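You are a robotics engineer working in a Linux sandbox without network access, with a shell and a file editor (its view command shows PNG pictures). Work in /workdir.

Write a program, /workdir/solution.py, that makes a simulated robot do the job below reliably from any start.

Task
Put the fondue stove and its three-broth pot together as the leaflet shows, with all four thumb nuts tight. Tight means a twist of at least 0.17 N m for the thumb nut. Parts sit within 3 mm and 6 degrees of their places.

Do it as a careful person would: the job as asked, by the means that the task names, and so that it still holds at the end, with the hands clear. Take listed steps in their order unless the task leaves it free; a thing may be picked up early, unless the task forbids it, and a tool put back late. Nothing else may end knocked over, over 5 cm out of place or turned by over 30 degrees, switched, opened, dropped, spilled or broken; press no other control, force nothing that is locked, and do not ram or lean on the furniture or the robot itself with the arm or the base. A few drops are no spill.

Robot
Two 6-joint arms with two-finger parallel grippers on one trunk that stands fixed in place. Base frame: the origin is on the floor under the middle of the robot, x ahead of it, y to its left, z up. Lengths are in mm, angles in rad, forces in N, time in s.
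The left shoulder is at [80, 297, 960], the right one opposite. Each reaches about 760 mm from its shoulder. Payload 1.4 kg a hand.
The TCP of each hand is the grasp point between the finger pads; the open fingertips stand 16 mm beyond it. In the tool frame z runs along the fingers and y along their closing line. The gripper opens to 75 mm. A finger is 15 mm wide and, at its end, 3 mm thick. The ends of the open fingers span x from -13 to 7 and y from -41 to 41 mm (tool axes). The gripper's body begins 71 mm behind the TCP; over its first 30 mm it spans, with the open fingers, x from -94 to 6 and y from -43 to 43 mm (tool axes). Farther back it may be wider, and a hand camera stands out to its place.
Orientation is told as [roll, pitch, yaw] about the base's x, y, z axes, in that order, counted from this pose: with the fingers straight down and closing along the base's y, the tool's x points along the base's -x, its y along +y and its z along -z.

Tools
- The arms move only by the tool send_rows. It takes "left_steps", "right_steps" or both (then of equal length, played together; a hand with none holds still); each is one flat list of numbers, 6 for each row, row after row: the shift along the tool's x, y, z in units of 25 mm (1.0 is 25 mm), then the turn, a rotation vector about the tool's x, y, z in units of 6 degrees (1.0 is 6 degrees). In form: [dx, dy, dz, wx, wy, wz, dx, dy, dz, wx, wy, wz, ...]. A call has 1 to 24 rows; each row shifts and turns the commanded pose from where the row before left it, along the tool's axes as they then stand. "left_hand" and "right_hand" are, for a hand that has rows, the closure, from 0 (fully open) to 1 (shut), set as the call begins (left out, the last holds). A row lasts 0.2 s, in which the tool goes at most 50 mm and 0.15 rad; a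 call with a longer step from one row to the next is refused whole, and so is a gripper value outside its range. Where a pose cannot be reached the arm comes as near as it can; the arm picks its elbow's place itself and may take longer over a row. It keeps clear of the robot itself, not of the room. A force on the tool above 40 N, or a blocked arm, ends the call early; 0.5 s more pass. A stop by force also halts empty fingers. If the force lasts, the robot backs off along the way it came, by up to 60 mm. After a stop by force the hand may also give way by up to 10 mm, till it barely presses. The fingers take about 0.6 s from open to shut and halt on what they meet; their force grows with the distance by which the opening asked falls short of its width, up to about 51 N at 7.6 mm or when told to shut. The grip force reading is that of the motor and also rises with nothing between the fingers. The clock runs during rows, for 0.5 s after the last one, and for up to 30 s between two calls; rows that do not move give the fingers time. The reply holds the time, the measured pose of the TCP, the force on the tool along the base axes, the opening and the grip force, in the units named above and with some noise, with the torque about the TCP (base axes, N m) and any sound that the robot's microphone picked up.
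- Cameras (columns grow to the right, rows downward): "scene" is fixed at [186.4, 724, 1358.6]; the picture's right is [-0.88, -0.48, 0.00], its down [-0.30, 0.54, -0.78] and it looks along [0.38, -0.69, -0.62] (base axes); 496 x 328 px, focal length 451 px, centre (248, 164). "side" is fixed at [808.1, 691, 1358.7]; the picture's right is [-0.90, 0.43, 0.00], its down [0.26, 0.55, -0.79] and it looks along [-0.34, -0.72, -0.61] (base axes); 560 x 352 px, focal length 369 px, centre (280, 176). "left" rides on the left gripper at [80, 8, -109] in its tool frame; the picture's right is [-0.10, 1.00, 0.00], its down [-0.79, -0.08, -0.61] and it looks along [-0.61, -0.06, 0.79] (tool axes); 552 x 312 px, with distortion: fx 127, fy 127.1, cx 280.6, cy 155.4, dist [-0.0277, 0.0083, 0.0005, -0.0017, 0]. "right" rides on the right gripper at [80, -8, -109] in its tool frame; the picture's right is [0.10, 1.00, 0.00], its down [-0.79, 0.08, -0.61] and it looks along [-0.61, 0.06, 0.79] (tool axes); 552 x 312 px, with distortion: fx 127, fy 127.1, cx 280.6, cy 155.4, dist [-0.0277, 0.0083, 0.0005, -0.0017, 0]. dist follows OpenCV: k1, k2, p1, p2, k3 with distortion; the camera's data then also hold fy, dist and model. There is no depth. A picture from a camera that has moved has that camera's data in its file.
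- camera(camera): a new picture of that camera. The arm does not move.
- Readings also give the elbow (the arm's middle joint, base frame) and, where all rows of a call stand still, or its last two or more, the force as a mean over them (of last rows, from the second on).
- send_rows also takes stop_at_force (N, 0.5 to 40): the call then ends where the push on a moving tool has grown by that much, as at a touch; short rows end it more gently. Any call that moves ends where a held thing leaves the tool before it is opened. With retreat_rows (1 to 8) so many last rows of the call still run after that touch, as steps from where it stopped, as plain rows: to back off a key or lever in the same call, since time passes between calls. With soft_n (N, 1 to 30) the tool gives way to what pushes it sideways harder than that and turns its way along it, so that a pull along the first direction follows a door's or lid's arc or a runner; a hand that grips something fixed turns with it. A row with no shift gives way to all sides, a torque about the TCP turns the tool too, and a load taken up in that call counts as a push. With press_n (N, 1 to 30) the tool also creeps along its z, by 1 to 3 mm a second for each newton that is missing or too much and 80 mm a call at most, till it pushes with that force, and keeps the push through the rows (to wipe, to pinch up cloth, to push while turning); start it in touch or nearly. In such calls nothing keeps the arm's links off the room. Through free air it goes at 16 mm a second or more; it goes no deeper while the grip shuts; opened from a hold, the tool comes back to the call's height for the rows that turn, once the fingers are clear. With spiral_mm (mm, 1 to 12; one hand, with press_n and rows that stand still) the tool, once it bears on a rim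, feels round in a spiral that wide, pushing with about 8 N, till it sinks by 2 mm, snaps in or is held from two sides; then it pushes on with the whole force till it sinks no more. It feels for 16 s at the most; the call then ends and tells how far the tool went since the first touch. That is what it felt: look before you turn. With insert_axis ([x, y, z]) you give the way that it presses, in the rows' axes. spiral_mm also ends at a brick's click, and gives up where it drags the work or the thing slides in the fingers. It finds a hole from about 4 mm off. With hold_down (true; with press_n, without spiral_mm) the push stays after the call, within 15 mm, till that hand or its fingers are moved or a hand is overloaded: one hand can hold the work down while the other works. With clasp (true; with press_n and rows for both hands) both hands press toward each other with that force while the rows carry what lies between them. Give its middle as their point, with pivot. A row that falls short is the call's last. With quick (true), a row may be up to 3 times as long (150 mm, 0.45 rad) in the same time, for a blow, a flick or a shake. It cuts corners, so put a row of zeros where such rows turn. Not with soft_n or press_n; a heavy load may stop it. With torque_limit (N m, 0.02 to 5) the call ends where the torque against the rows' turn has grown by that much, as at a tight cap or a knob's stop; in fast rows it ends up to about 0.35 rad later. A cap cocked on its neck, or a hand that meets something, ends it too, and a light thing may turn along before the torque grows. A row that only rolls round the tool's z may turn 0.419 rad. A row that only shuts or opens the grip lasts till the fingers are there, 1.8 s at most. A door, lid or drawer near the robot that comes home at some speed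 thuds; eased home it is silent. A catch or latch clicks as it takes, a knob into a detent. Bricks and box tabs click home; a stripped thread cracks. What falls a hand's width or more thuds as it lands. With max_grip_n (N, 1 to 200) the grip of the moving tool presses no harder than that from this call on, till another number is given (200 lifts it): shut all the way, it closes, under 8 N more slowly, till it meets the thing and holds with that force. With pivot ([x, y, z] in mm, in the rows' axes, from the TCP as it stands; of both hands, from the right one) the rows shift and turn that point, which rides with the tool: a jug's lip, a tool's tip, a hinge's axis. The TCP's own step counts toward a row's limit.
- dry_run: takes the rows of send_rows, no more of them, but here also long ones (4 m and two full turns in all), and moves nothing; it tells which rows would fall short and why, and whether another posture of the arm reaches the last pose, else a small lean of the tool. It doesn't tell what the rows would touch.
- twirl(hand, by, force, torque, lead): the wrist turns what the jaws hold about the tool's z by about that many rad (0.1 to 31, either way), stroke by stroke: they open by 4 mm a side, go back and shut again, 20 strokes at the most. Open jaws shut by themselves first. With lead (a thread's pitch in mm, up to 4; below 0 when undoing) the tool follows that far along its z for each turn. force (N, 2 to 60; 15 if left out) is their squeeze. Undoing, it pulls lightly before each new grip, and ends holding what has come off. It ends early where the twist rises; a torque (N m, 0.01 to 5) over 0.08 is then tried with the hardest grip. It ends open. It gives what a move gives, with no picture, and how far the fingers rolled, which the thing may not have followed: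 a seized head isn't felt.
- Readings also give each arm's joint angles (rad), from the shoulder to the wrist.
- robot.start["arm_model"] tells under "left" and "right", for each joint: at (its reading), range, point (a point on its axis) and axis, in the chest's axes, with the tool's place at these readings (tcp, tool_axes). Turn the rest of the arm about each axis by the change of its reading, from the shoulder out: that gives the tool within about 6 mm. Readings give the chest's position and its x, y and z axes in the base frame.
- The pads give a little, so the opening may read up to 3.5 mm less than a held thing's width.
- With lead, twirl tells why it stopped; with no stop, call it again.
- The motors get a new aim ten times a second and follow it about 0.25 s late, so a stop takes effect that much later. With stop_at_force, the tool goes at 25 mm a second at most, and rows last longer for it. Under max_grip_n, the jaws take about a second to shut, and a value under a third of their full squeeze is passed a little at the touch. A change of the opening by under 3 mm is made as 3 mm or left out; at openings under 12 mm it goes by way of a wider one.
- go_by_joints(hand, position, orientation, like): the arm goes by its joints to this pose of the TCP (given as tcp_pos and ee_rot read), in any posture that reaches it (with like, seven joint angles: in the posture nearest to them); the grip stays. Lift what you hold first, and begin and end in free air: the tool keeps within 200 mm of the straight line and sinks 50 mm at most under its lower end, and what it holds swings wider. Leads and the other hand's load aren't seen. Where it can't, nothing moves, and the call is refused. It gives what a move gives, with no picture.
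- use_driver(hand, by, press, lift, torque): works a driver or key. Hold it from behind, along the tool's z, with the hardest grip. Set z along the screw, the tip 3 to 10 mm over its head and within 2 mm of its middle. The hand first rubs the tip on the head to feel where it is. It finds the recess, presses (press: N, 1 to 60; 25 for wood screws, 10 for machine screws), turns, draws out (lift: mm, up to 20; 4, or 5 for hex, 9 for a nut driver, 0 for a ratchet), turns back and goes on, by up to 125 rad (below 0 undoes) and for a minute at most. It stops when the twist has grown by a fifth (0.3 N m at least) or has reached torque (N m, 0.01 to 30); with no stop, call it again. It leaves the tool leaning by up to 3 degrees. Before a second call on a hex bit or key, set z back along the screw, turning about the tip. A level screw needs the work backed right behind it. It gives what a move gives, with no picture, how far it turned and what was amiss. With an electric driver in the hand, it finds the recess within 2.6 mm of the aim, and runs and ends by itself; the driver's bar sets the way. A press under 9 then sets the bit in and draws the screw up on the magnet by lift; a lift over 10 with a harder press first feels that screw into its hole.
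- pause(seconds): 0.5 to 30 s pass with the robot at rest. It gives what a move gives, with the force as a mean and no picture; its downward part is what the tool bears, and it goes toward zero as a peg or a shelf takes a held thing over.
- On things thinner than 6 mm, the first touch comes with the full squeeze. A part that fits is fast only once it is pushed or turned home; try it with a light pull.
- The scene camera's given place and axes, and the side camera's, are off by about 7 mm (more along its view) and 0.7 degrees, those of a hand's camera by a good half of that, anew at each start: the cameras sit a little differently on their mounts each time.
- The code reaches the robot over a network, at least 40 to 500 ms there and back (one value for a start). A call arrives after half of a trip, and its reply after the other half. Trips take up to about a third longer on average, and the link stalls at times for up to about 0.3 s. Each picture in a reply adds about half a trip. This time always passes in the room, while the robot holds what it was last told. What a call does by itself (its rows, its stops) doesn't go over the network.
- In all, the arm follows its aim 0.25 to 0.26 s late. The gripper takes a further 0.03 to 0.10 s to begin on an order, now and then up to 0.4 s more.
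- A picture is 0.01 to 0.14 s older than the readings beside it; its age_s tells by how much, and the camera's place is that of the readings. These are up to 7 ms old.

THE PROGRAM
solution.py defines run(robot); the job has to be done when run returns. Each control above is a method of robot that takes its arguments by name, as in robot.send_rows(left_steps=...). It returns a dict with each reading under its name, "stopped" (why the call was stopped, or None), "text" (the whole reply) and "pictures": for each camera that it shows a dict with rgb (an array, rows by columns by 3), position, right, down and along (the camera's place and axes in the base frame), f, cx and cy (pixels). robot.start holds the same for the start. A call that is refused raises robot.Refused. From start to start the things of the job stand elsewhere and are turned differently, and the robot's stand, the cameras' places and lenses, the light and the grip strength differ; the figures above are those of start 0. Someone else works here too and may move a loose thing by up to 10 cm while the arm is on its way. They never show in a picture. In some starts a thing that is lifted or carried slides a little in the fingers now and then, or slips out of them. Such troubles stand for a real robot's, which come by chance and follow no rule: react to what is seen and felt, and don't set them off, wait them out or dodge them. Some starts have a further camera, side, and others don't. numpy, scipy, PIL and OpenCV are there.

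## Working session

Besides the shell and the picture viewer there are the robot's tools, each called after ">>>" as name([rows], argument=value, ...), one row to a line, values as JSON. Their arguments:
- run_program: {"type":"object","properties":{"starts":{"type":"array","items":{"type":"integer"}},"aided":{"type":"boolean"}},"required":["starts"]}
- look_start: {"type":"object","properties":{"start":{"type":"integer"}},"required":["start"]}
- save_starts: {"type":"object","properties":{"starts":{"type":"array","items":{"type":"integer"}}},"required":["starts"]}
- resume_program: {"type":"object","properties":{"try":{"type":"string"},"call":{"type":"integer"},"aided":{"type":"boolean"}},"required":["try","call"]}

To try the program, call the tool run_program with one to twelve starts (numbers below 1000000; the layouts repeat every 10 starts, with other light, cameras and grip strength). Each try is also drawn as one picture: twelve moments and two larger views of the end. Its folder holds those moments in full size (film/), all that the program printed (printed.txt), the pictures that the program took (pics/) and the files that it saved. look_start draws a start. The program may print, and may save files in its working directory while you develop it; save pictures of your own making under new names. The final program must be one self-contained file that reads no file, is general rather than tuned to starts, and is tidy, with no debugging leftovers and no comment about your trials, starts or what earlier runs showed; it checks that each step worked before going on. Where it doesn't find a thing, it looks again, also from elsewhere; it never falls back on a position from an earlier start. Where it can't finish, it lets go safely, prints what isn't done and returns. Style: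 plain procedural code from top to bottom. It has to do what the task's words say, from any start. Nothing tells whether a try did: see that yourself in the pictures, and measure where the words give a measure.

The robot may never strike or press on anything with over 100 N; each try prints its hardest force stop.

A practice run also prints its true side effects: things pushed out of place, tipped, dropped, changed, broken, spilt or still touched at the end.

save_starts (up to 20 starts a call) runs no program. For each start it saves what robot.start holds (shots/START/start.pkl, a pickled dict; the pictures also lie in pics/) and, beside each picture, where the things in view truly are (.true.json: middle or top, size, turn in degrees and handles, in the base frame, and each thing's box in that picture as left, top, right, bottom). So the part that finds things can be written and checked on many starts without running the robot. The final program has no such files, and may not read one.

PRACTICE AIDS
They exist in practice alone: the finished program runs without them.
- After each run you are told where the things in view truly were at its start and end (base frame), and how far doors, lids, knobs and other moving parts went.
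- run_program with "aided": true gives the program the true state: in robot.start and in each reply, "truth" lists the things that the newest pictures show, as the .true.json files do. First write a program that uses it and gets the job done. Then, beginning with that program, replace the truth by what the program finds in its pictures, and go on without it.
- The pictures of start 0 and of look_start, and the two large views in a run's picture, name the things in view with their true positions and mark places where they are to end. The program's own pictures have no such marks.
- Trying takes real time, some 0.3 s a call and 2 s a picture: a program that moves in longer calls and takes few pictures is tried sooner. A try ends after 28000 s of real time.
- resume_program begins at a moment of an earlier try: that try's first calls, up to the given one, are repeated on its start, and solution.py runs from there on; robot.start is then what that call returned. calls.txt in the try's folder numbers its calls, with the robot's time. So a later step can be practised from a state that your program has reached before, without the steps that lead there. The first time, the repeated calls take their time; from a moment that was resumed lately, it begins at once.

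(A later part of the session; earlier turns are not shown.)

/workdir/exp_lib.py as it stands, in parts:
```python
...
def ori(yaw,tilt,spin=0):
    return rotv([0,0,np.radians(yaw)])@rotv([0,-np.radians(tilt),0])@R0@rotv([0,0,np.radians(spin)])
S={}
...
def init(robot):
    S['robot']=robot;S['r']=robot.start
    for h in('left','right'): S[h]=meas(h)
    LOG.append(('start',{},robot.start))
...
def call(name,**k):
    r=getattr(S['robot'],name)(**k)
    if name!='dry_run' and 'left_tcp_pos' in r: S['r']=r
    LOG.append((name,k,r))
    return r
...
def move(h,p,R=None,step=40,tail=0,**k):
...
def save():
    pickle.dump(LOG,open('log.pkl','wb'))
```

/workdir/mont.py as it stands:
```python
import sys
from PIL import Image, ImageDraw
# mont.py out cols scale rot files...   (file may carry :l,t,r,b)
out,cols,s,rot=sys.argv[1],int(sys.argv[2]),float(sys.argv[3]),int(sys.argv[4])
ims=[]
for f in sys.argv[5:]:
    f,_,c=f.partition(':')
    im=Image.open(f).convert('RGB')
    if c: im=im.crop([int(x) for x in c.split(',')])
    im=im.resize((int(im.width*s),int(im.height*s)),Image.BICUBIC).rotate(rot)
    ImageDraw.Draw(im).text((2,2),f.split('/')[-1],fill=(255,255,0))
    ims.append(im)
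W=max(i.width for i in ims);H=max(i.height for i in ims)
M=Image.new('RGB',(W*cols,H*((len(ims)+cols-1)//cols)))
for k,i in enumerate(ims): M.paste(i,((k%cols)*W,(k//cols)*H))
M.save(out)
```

View /workdir/v/m.png

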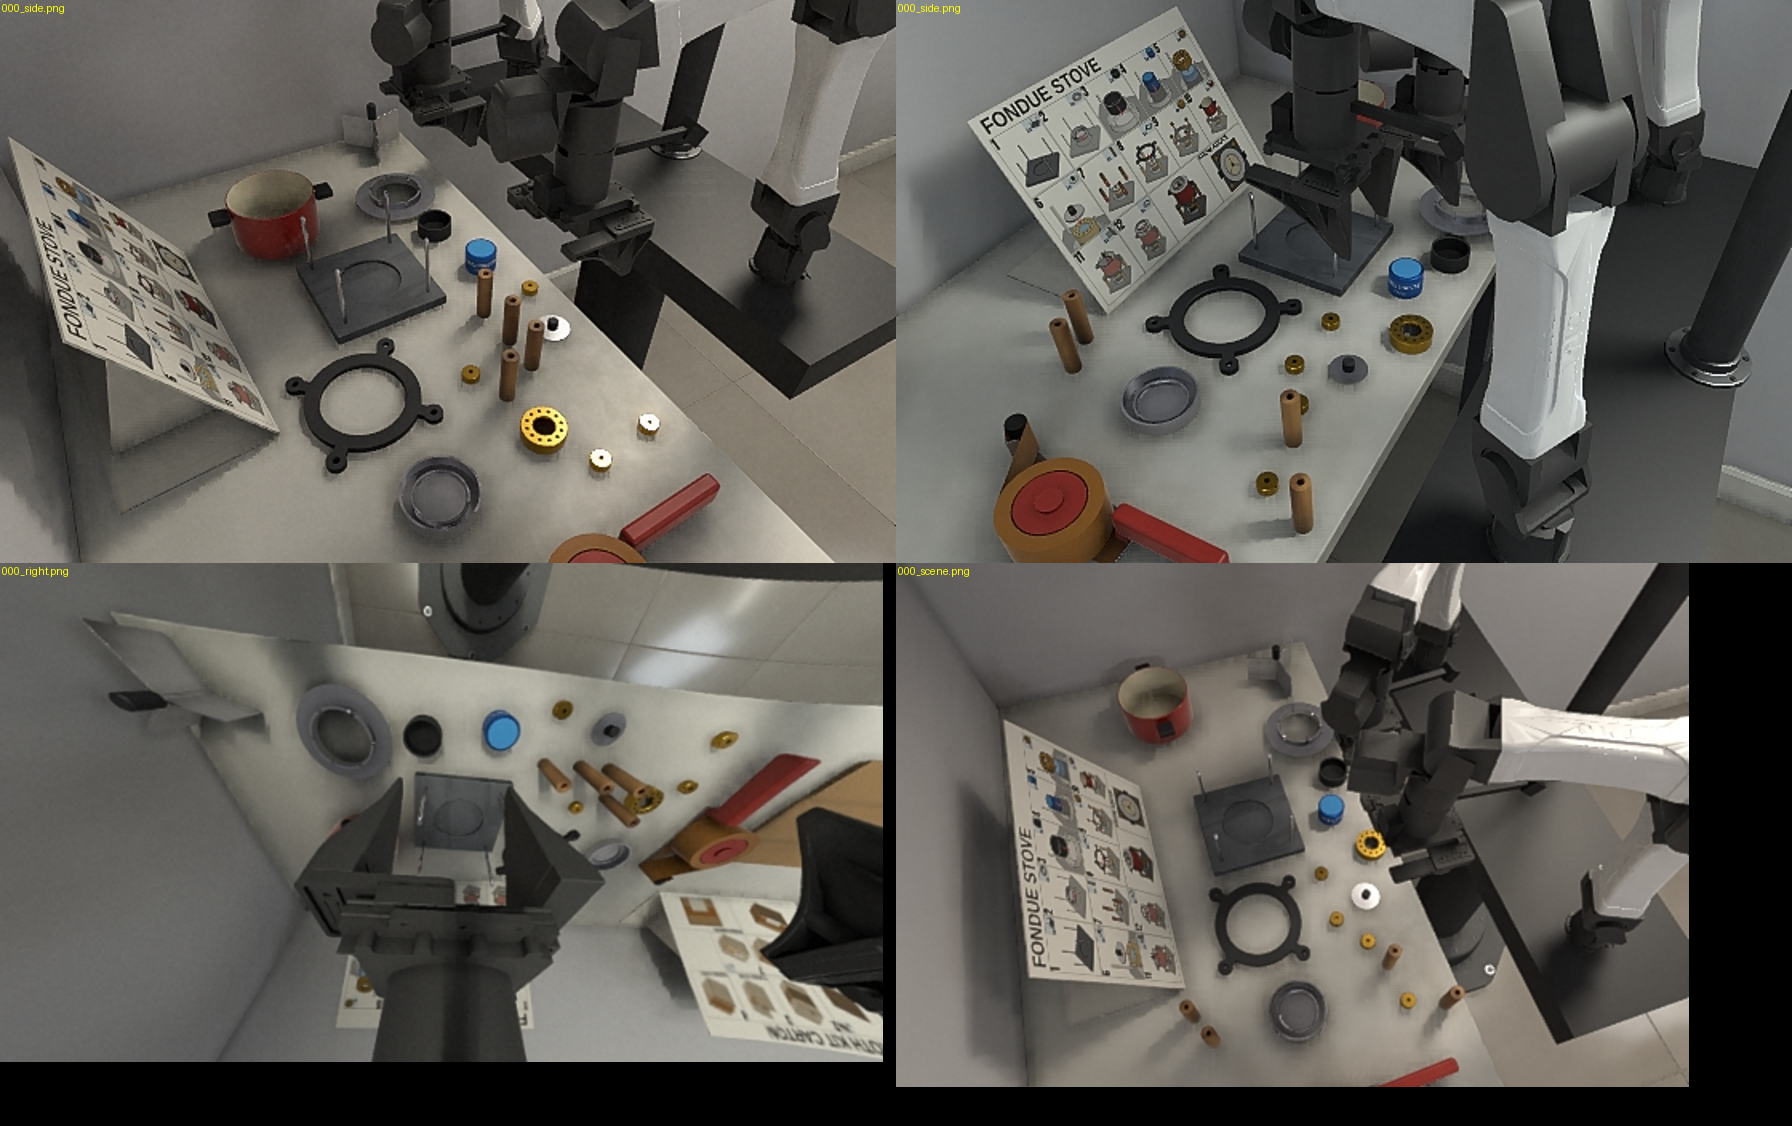

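```bash
cd /workdir; python3 - <<'E'
import pickle,numpy as np
np.set_printoptions(precision=1,suppress=True)
s=pickle.load(open('shots/6/start.pkl','rb'))
c=s['pictures']['side']
def ray(c,u,v): return c['along']+c['right']*(u-c['cx'])/c['f']+c['down']*(v-c['cy'])/c['f']
def onz(c,u,v,z):
    d=ray(c,u,v);return c['position']+d*(z-c['position'][2])/d[2]
for uv in [(296,275),(395,229),(447,297),(338,338),(311,270),(390,238),(428,291),(344,322)]: print(onz(c,uv[0]/1.6,uv[1]/1.6,752))
print(onz(c,435/1.6,218/1.6,768),onz(c,481/1.6,248/1.6,778))
E
cat > e2.py <<'E'
def mv(h,p,R=None,**k):
    r=move(h,p,R,tail=1,**k)
    return r
def pic(h):
    call('camera',camera=h)
def run(robot):
    init(robot)
    try:
        mv('left',[330,200,1000],ori(0,10))
        # look at the left gripper with the right camera
        mv('right',[330,-200,1000],ori(0,10))
        mv('left',[400,120,960],ori(0,0))
        mv('right',[390,-60,1030],ori(80,50));pic('right');pic('scene');pic('side')
        mv('left',[400,120,960],ori(-45,0));pic('right')
        mv('left',[400,120,960],ori(-90,0));pic('right');pic('scene');pic('side');pic('left')
        mv('left',[400,120,960],ori(-90,0),left_hand=1.0);mv('left',[400,120,960]);pic('right');pic('left')
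        mv('left',[400,120,960],ori(0,0));pic('right')
        mv('left',[400,120,960],ori(80,0));pic('right')
        mv('left',[400,120,960],ori(80,0),left_hand=0.0);mv('left',[400,120,960]);pic('right')
        mv('left',[330,350,1000],ori(0,10))
        mv('right',[330,-200,1000],ori(0,10))
        for p,o in [([330,-300,900],(0,0)),([420,-250,900],(0,0)),([450,-150,900],(20,10)),([520,-80,900],(25,20)),([580,-60,920],(25,35)),([600,-240,900],(0,30)),([400,-100,880],(60,0)),([400,-300,860],(-50,0)),([380,-420,880],(-20,0))]:
            mv('right',p,ori(*o));pic('right')
        mv('right',[330,-300,1000],ori(0,10))
        for p,o in [([330,300,900],(0,0)),([420,250,900],(0,0)),([450,150,900],(-20,10)),([520,0,900],(-30,25)),([600,140,860],(-15,30)),([660,150,820],(-15,45)),([620,315,810],(0,30)),([450,330,830],(0,0)),([400,200,870],(50,0))]:
            mv('left',p,ori(*o));pic('left')
        mv('left',[330,350,1000],ori(0,10))
        pic('scene');pic('side')
        # tug at a rod
        mv('right',[409,-108,900],ori(25,15))
        mv('right',[409,-108,825]);pic('right')
        mv('right',[409,-108,825],right_hand=1.0,max_grip_n=20)
        mv('right',[409,-108,825]);pic('right')
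        for i in range(6):
            mv('right',S['right'][0]+[-4,0,0])
        pic('right');pic('scene');pic('side')
        mv('right',[409,-108,825])
        mv('right',[409,-108,825],right_hand=0.0)
        mv('right',[409,-108,950])
    finally: save()
E
cat exp_lib.py e2.py > solution.py
```

```text
[ 597.8 -115.   752. ]
[ 413.2 -145.5  752. ]
[416.8  41.9 752. ]
[590.4  40.4 752. ]
[ 573.4 -114.9  752. ]
[ 430.9 -127.6  752. ]
[435.5  16.5 752. ]
[571.2  15.5 752. ]
[ 349.6 -121.   768. ] [329.7  -5.4 778. ]
```

```bash
cd /workdir; sed -i 's/409,-108/431,-128/g' e2.py; cat exp_lib.py e2.py > solution.py
```

```text
(no output)
```

>>> run_program(starts=[6])

```text
start 6: the program ran to its end; ended at 124 s after 85 calls; force stops 0; side effects: none; picture: runs/004_start6/film.png
truly, at the start (base frame, mm): steel drip dish middle [577.0, 315.0, 750.0], turned 117.0 degrees; black burner cup middle [347.0, -124.0, 754.0], turned -80.0 degrees; blue fuel tin middle [325.0, -11.0, 759.0], turned -124.0 degrees; brass flame cover middle [423.0, 300.0, 749.0], turned 11.0 degrees; snuffer lid middle [309.0, 161.0, 751.0], turned -79.0 degrees; wooden leg middle [372.0, 201.0, 780.0], turned 23.0 degrees; wooden leg middle [429.0, 228.0, 780.0], turned -112.0 degrees; wooden leg middle [376.0, 83.0, 780.0], turned 104.0 degrees; wooden leg middle [373.0, 147.0, 780.0], turned 142.0 degrees; black support ring middle [598.0, 145.0, 745.0], turned -88.0 degrees; red enamel pot middle [583.0, -242.0, 785.0], turned -3.0 degrees; three-way divider middle [305.0, -435.0, 788.0], turned 104.0 degrees; splash guard middle [362.0, -246.0, 751.0], turned -90.0 degrees; thumb nut middle [303.0, 356.0, 746.0], turned -45.0 degrees; thumb nut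 middle [388.0, 367.0, 746.0], turned 45.0 degrees; thumb nut middle [455.0, 178.0, 746.0], turned 86.0 degrees
truly, at the end (base frame, mm): steel drip dish middle [577.0, 315.0, 750.0], turned 117.0 degrees; black burner cup middle [347.0, -124.0, 754.0], turned -80.0 degrees; blue fuel tin middle [325.0, -11.0, 759.0], turned -124.0 degrees; brass flame cover middle [423.0, 300.0, 749.0], turned 11.0 degrees; snuffer lid middle [309.0, 161.0, 751.0], turned -79.0 degrees; wooden leg middle [372.0, 201.0, 780.0], turned 23.0 degrees; wooden leg middle [429.0, 228.0, 780.0], turned -112.0 degrees; wooden leg middle [376.0, 83.0, 780.0], turned 104.0 degrees; wooden leg middle [373.0, 147.0, 780.0], turned 142.0 degrees; black support ring middle [598.0, 145.0, 745.0], turned -88.0 degrees; red enamel pot middle [583.0, -242.0, 785.0], turned -3.0 degrees; three-way divider middle [305.0, -435.0, 788.0], turned 104.0 degrees; splash guard middle [362.0, -246.0, 751.0], turned -90.0 degrees; thumb nut middle [303.0, 356.0, 746.0], turned -45.0 degrees; thumb nut middle [388.0, 367.0, 746.0], turned 45.0 degrees; thumb nut middle [455.0, 178.0, 746.0], turned 86.0 degrees
.6, 0.3, 0.8] w 75.2 None []
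left t 73.3 cmd [420. 250. 900.] err [ 1.5 -0.9  0.4] [-0.52  -0.799 -0.634] F [-3.6, 0.8, -0.8] w 75.2 None []
left t 75.6 cmd [450. 150. 900.] err [-3.3 -0.5  0.9] [-0.516  0.4    0.411] F [-2.4, 0.8, -1.0] w 75.2 None []
left t 78.3 cmd [520.   0. 900.] err [ 2.1 -2.4  1.6] [-0.563 -0.247 -0.595] F [0.2, 0.5, 0.6] w 75.2 None []
left t 81.1 cmd [600. 140. 860.] err [-1.3  2.   0.9] [0.125 0.477 0.676] F [-0.4, 0.3, 1.0] w 75.2 None []
left t 83.4 cmd [660. 150. 820.] err [-2.1  1.5  1.1] [0.309 0.535 0.665] F [-0.6, 0.3, 0.9] w 75.2 None []
left t 86.1 cmd [620. 315. 810.] err [3.4 0.9 2.9] [ 0.004 -0.825  0.573] F [-4.5, -0.2, 0.4] w 75.2 None []
left t 88.8 cmd [450. 330. 830.] err [ 2.4 -1.4 -1.4] [-0.171 -0.287  0.286] F [3.4, -0.3, -0.5] w 75.2 None []
left t 91.9 cmd [400. 200. 870.] err [-0.5 -1.2 -1. ] [-0.231  0.347 -0.726] F [1.2, -0.1, -0.9] w 75.2 None []
left t 95.0 cmd [ 330.  350. 1000.] err [ 1.9  0.5 -1.8] [ 0.622 -0.193  1.142] F [0.4, -0.3, 0.2] w 75.2 None []
right t 98.5 cmd [ 431. -128.  900.] err [-3.7  1.7  0.6] [ 0.19   0.516 -0.604] F [-2.4, -1.4, -0.3] w 75.2 None []
right t 100.1 cmd [ 431. -128.  825.] err [-2.9  1.   2.9] [ 0.089  0.47  -0.519] F [0.1, -0.4, 1.1] w 75.2 None []
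right t 105.4 cmd [ 431. -128.  825.] err [-4.   7.7  2.7] [1.865 0.979 0.371] F [-2.6, 3.8, 1.8] w 6.4 None []
right t 106.7 cmd [ 431. -128.  825.] err [-4.   7.7  2.7] [1.865 0.979 0.371] F [-2.2, 3.4, 2.7] w 6.4 None []
right t 108.6 cmd [ 427. -128.  825.] err [-0.3  7.9  2.6] [1.953 0.39  0.393] F [2.2, 5.0, 5.2] w 6.4 None []
right t 110.0 cmd [ 423. -128.  825.] err [3.5 8.  2.6] [ 1.962 -0.55   0.529] F [3.2, 5.2, 4.0] w 6.0 None []
right t 111.8 cmd [ 419. -128.  825.] err [7.3 8.1 2.4] [ 1.776 -1.71   0.58 ] F [2.6, 4.6, 1.1] w 6.0 None []
right t 113.1 cmd [ 415. -128.  825.] err [10.5  8.4  2.8] [ 1.775 -2.216  0.69 ] F [4.0, 4.5, 1.8] w 6.0 None []
right t 114.4 cmd [ 411. -128.  825.] err [13.7  8.6  2.2] [ 1.894 -2.857  0.645] F [4.6, 3.2, 2.3] w 6.0 None []
right t 115.7 cmd [ 407. -128.  825.] err [16.9  9.2  2.4] [ 1.988 -3.573  0.58 ] F [6.8, 4.8, 0.4] w 6.0 None []
right t 118.8 cmd [ 431. -128.  825.] err [-3.2  7.9  2.3] [1.829 0.392 0.19 ] F [-5.0, 2.9, 1.3] w 6.4 None []
right t 121.4 cmd [ 431. -128.  825.] err [-3.8  9.5  2.8] [1.98  0.462 0.236] F [-0.2, 0.3, -0.2] w 75.2 None []
right t 123.3 cmd [ 431. -128.  950.] err [ 1.3  3.8 -0.9] [ 0.725 -0.117  0.089] F [1.2, 0.7, -0.3] w 75.2 None []
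```

```bash
cd /workdir; P=runs/004_start6/pics; ls $P | grep png | tr '\n' ' '; python3 mont.py v/m.png 3 1.1 180 $(ls $P/*_right.png | sed -n 2,8p) $(ls $P/*_left.png | sed -n 2,3p)
```

```text
000_left.png 000_right.png 000_scene.png 000_side.png 006_right.png 007_scene.png 008_side.png 010_right.png 013_right.png 014_scene.png 015_side.png 016_left.png 019_right.png 020_left.png 023_right.png 026_right.png 029_right.png 035_right.png 037_right.png 039_right.png 042_right.png 044_right.png 047_right.png 049_right.png 052_right.png 054_right.png 058_left.png 060_left.png 063_left.png 065_left.png 068_left.png 070_left.png 073_left.png 075_left.png 078_left.png 080_scene.png 081_side.png 084_right.png 089_right.png 097_right.png 098_scene.png 099_side.png 
```

View /workdir/v/m.png

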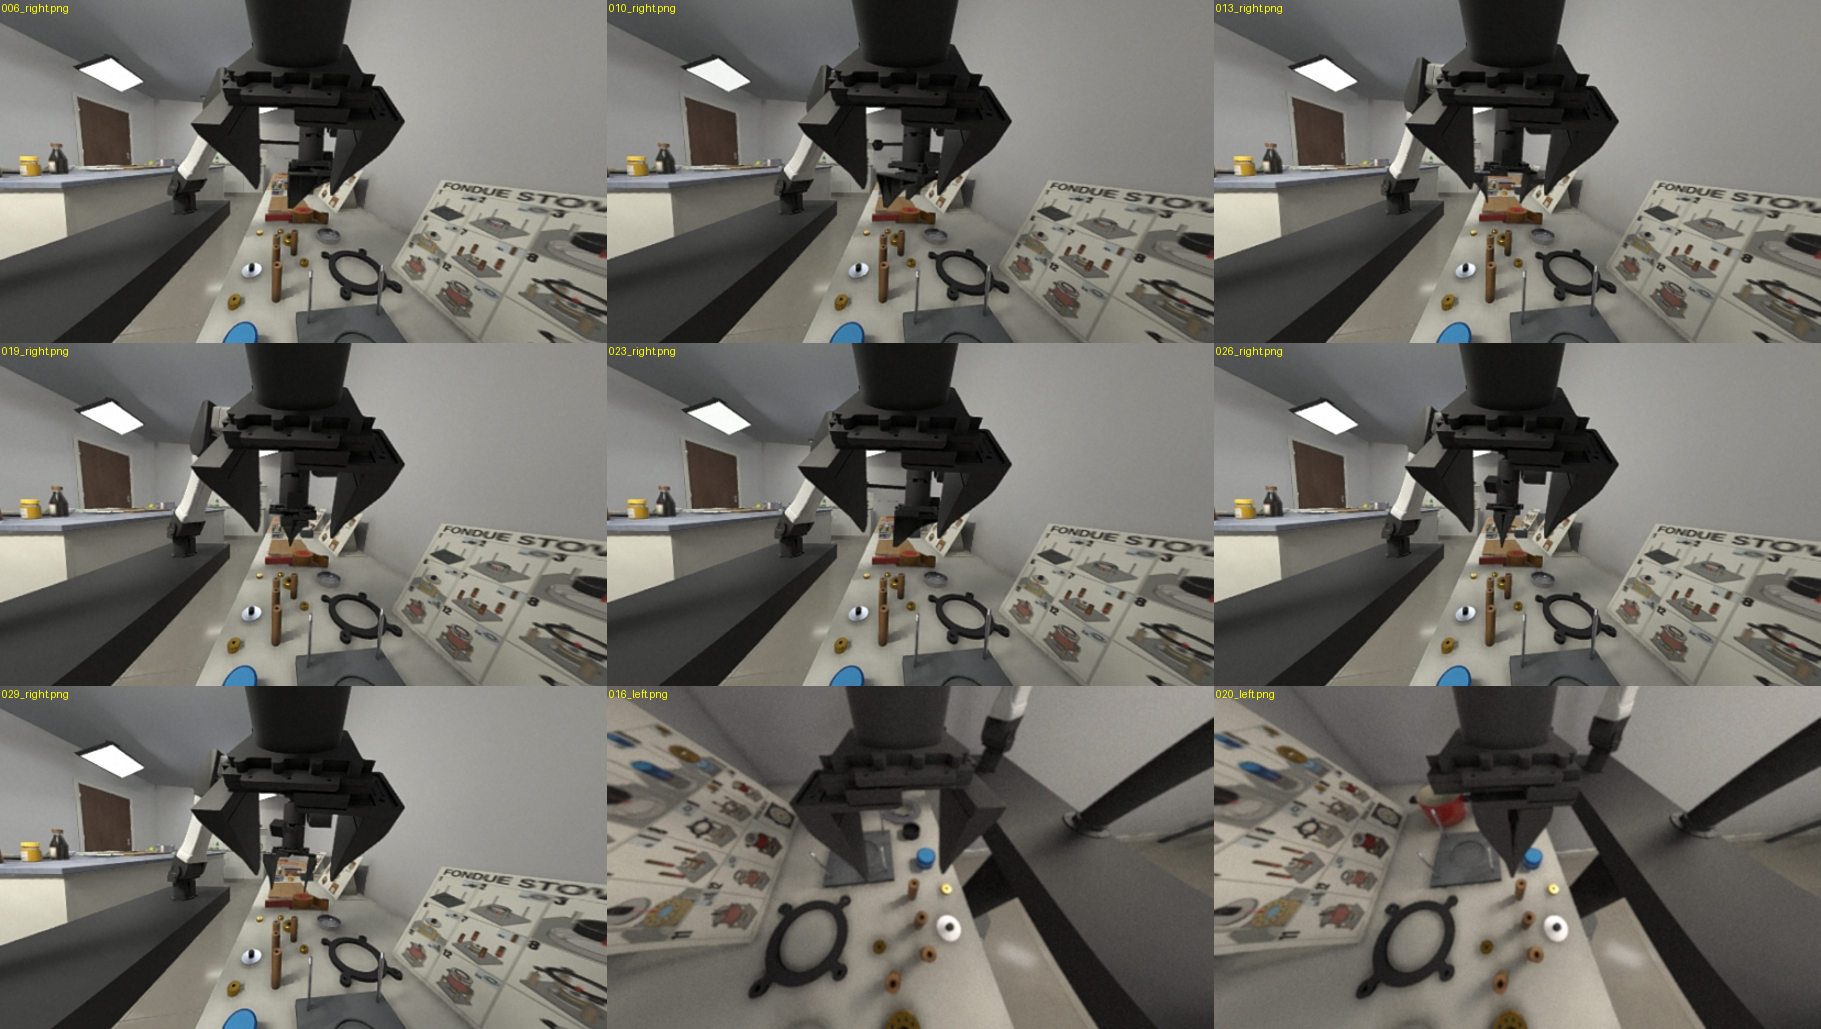

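```bash
cd /workdir; P=runs/004_start6/pics; python3 mont.py v/m.png 3 1.1 180 $(ls $P/*_right.png | sed -n 9,20p) ; python3 mont.py v/a.png 3 1.1 180 $(ls $P/*_left.png | sed -n 4,12p)
```

```text
(no output)
```

View /workdir/v/m.png

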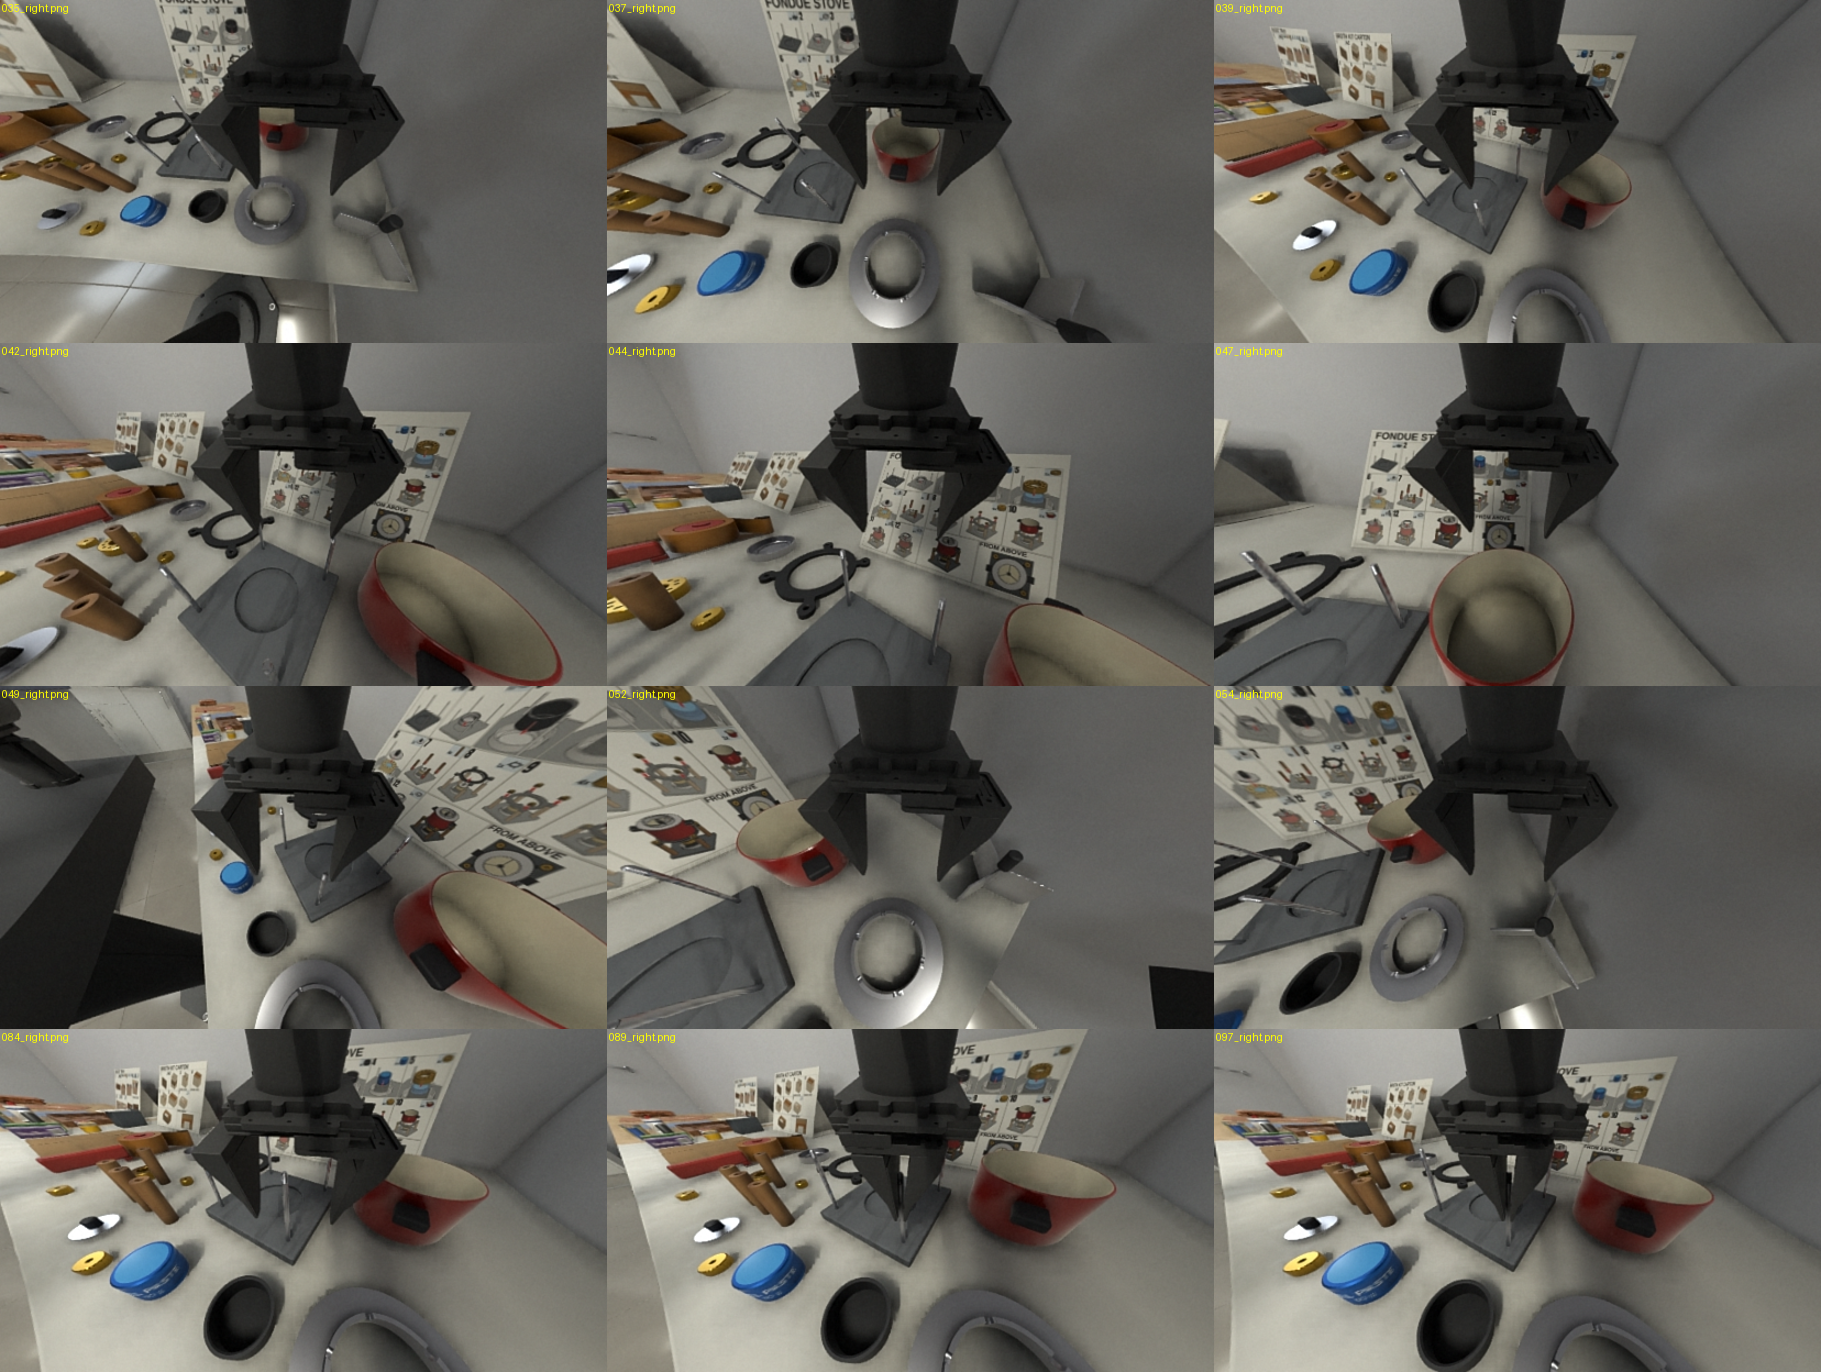

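View /workdir/v/a.png

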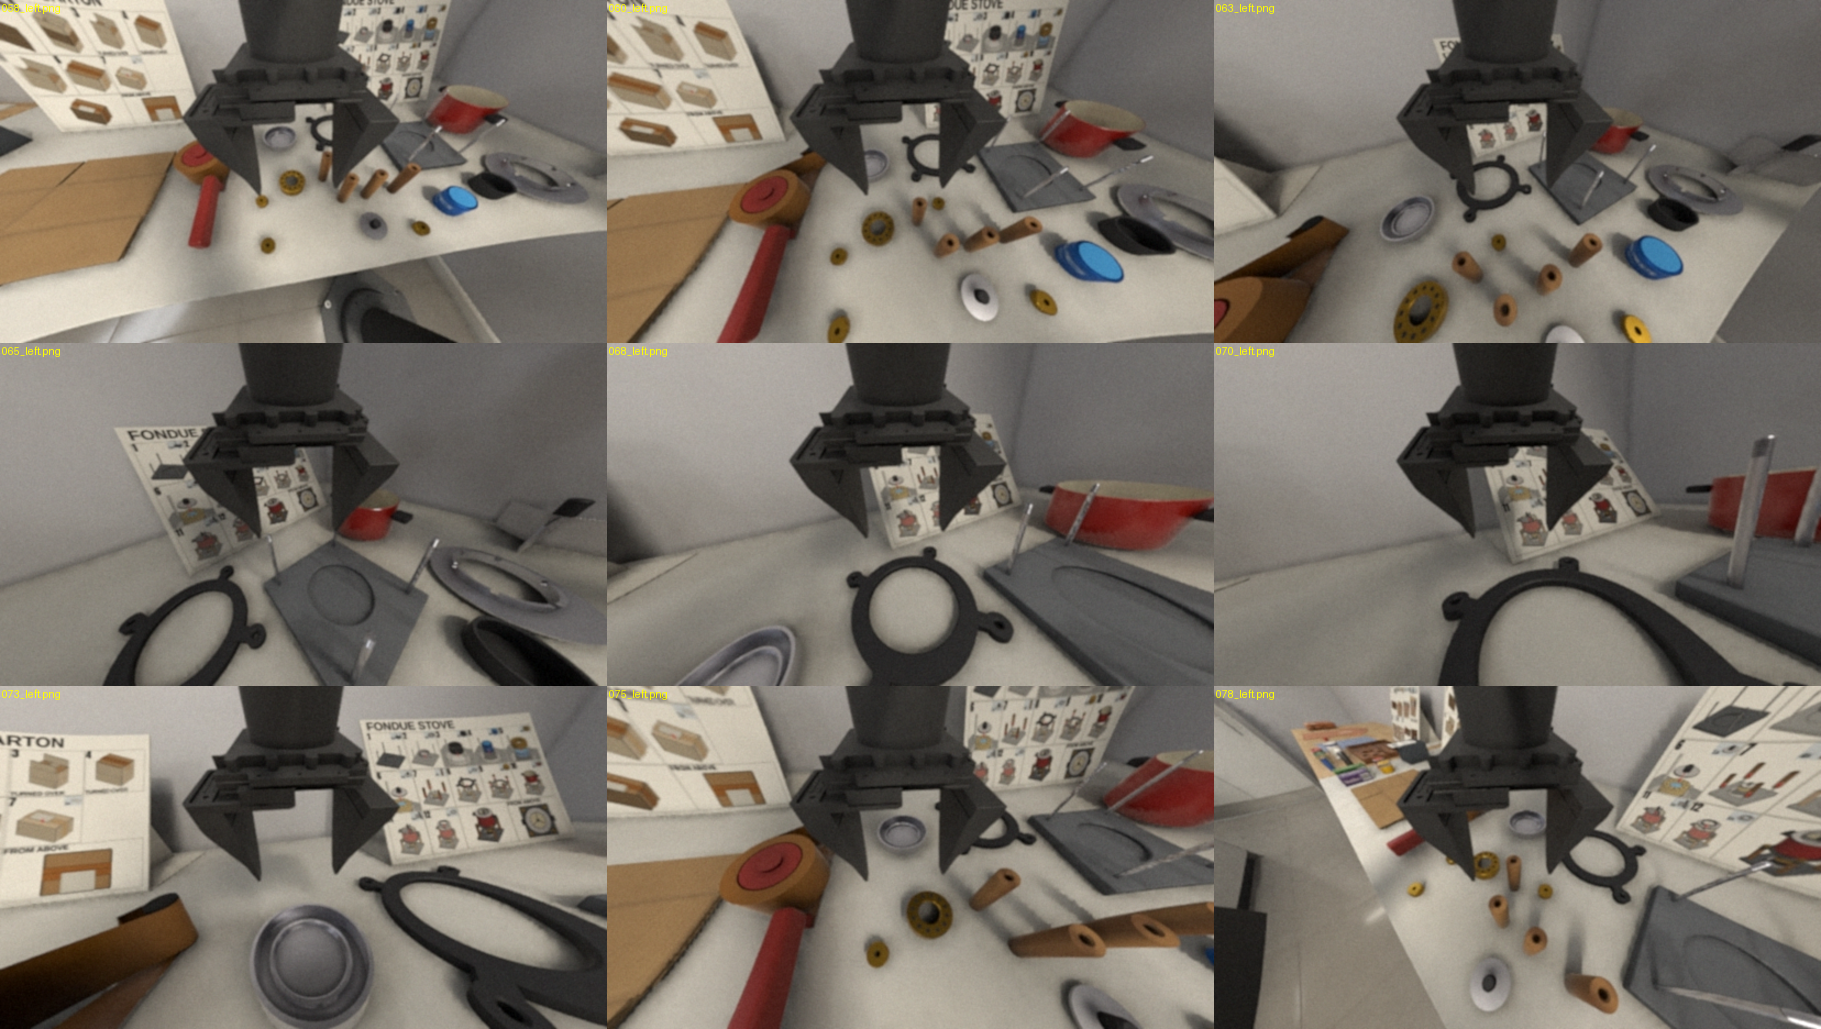

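```bash
cd /workdir
P=runs/004_start6/pics; python3 mont.py v/m.png 3 4 180 $P/073_left.png:200,0,350,130 $P/052_right.png:230,0,380,130 $P/070_left.png:0,90,150,240 $P/097_right.png:150,0,300,130 $P/097_right.png:290,0,440,130 $P/054_right.png:190,20,340,150
```

```text
(no output)
```

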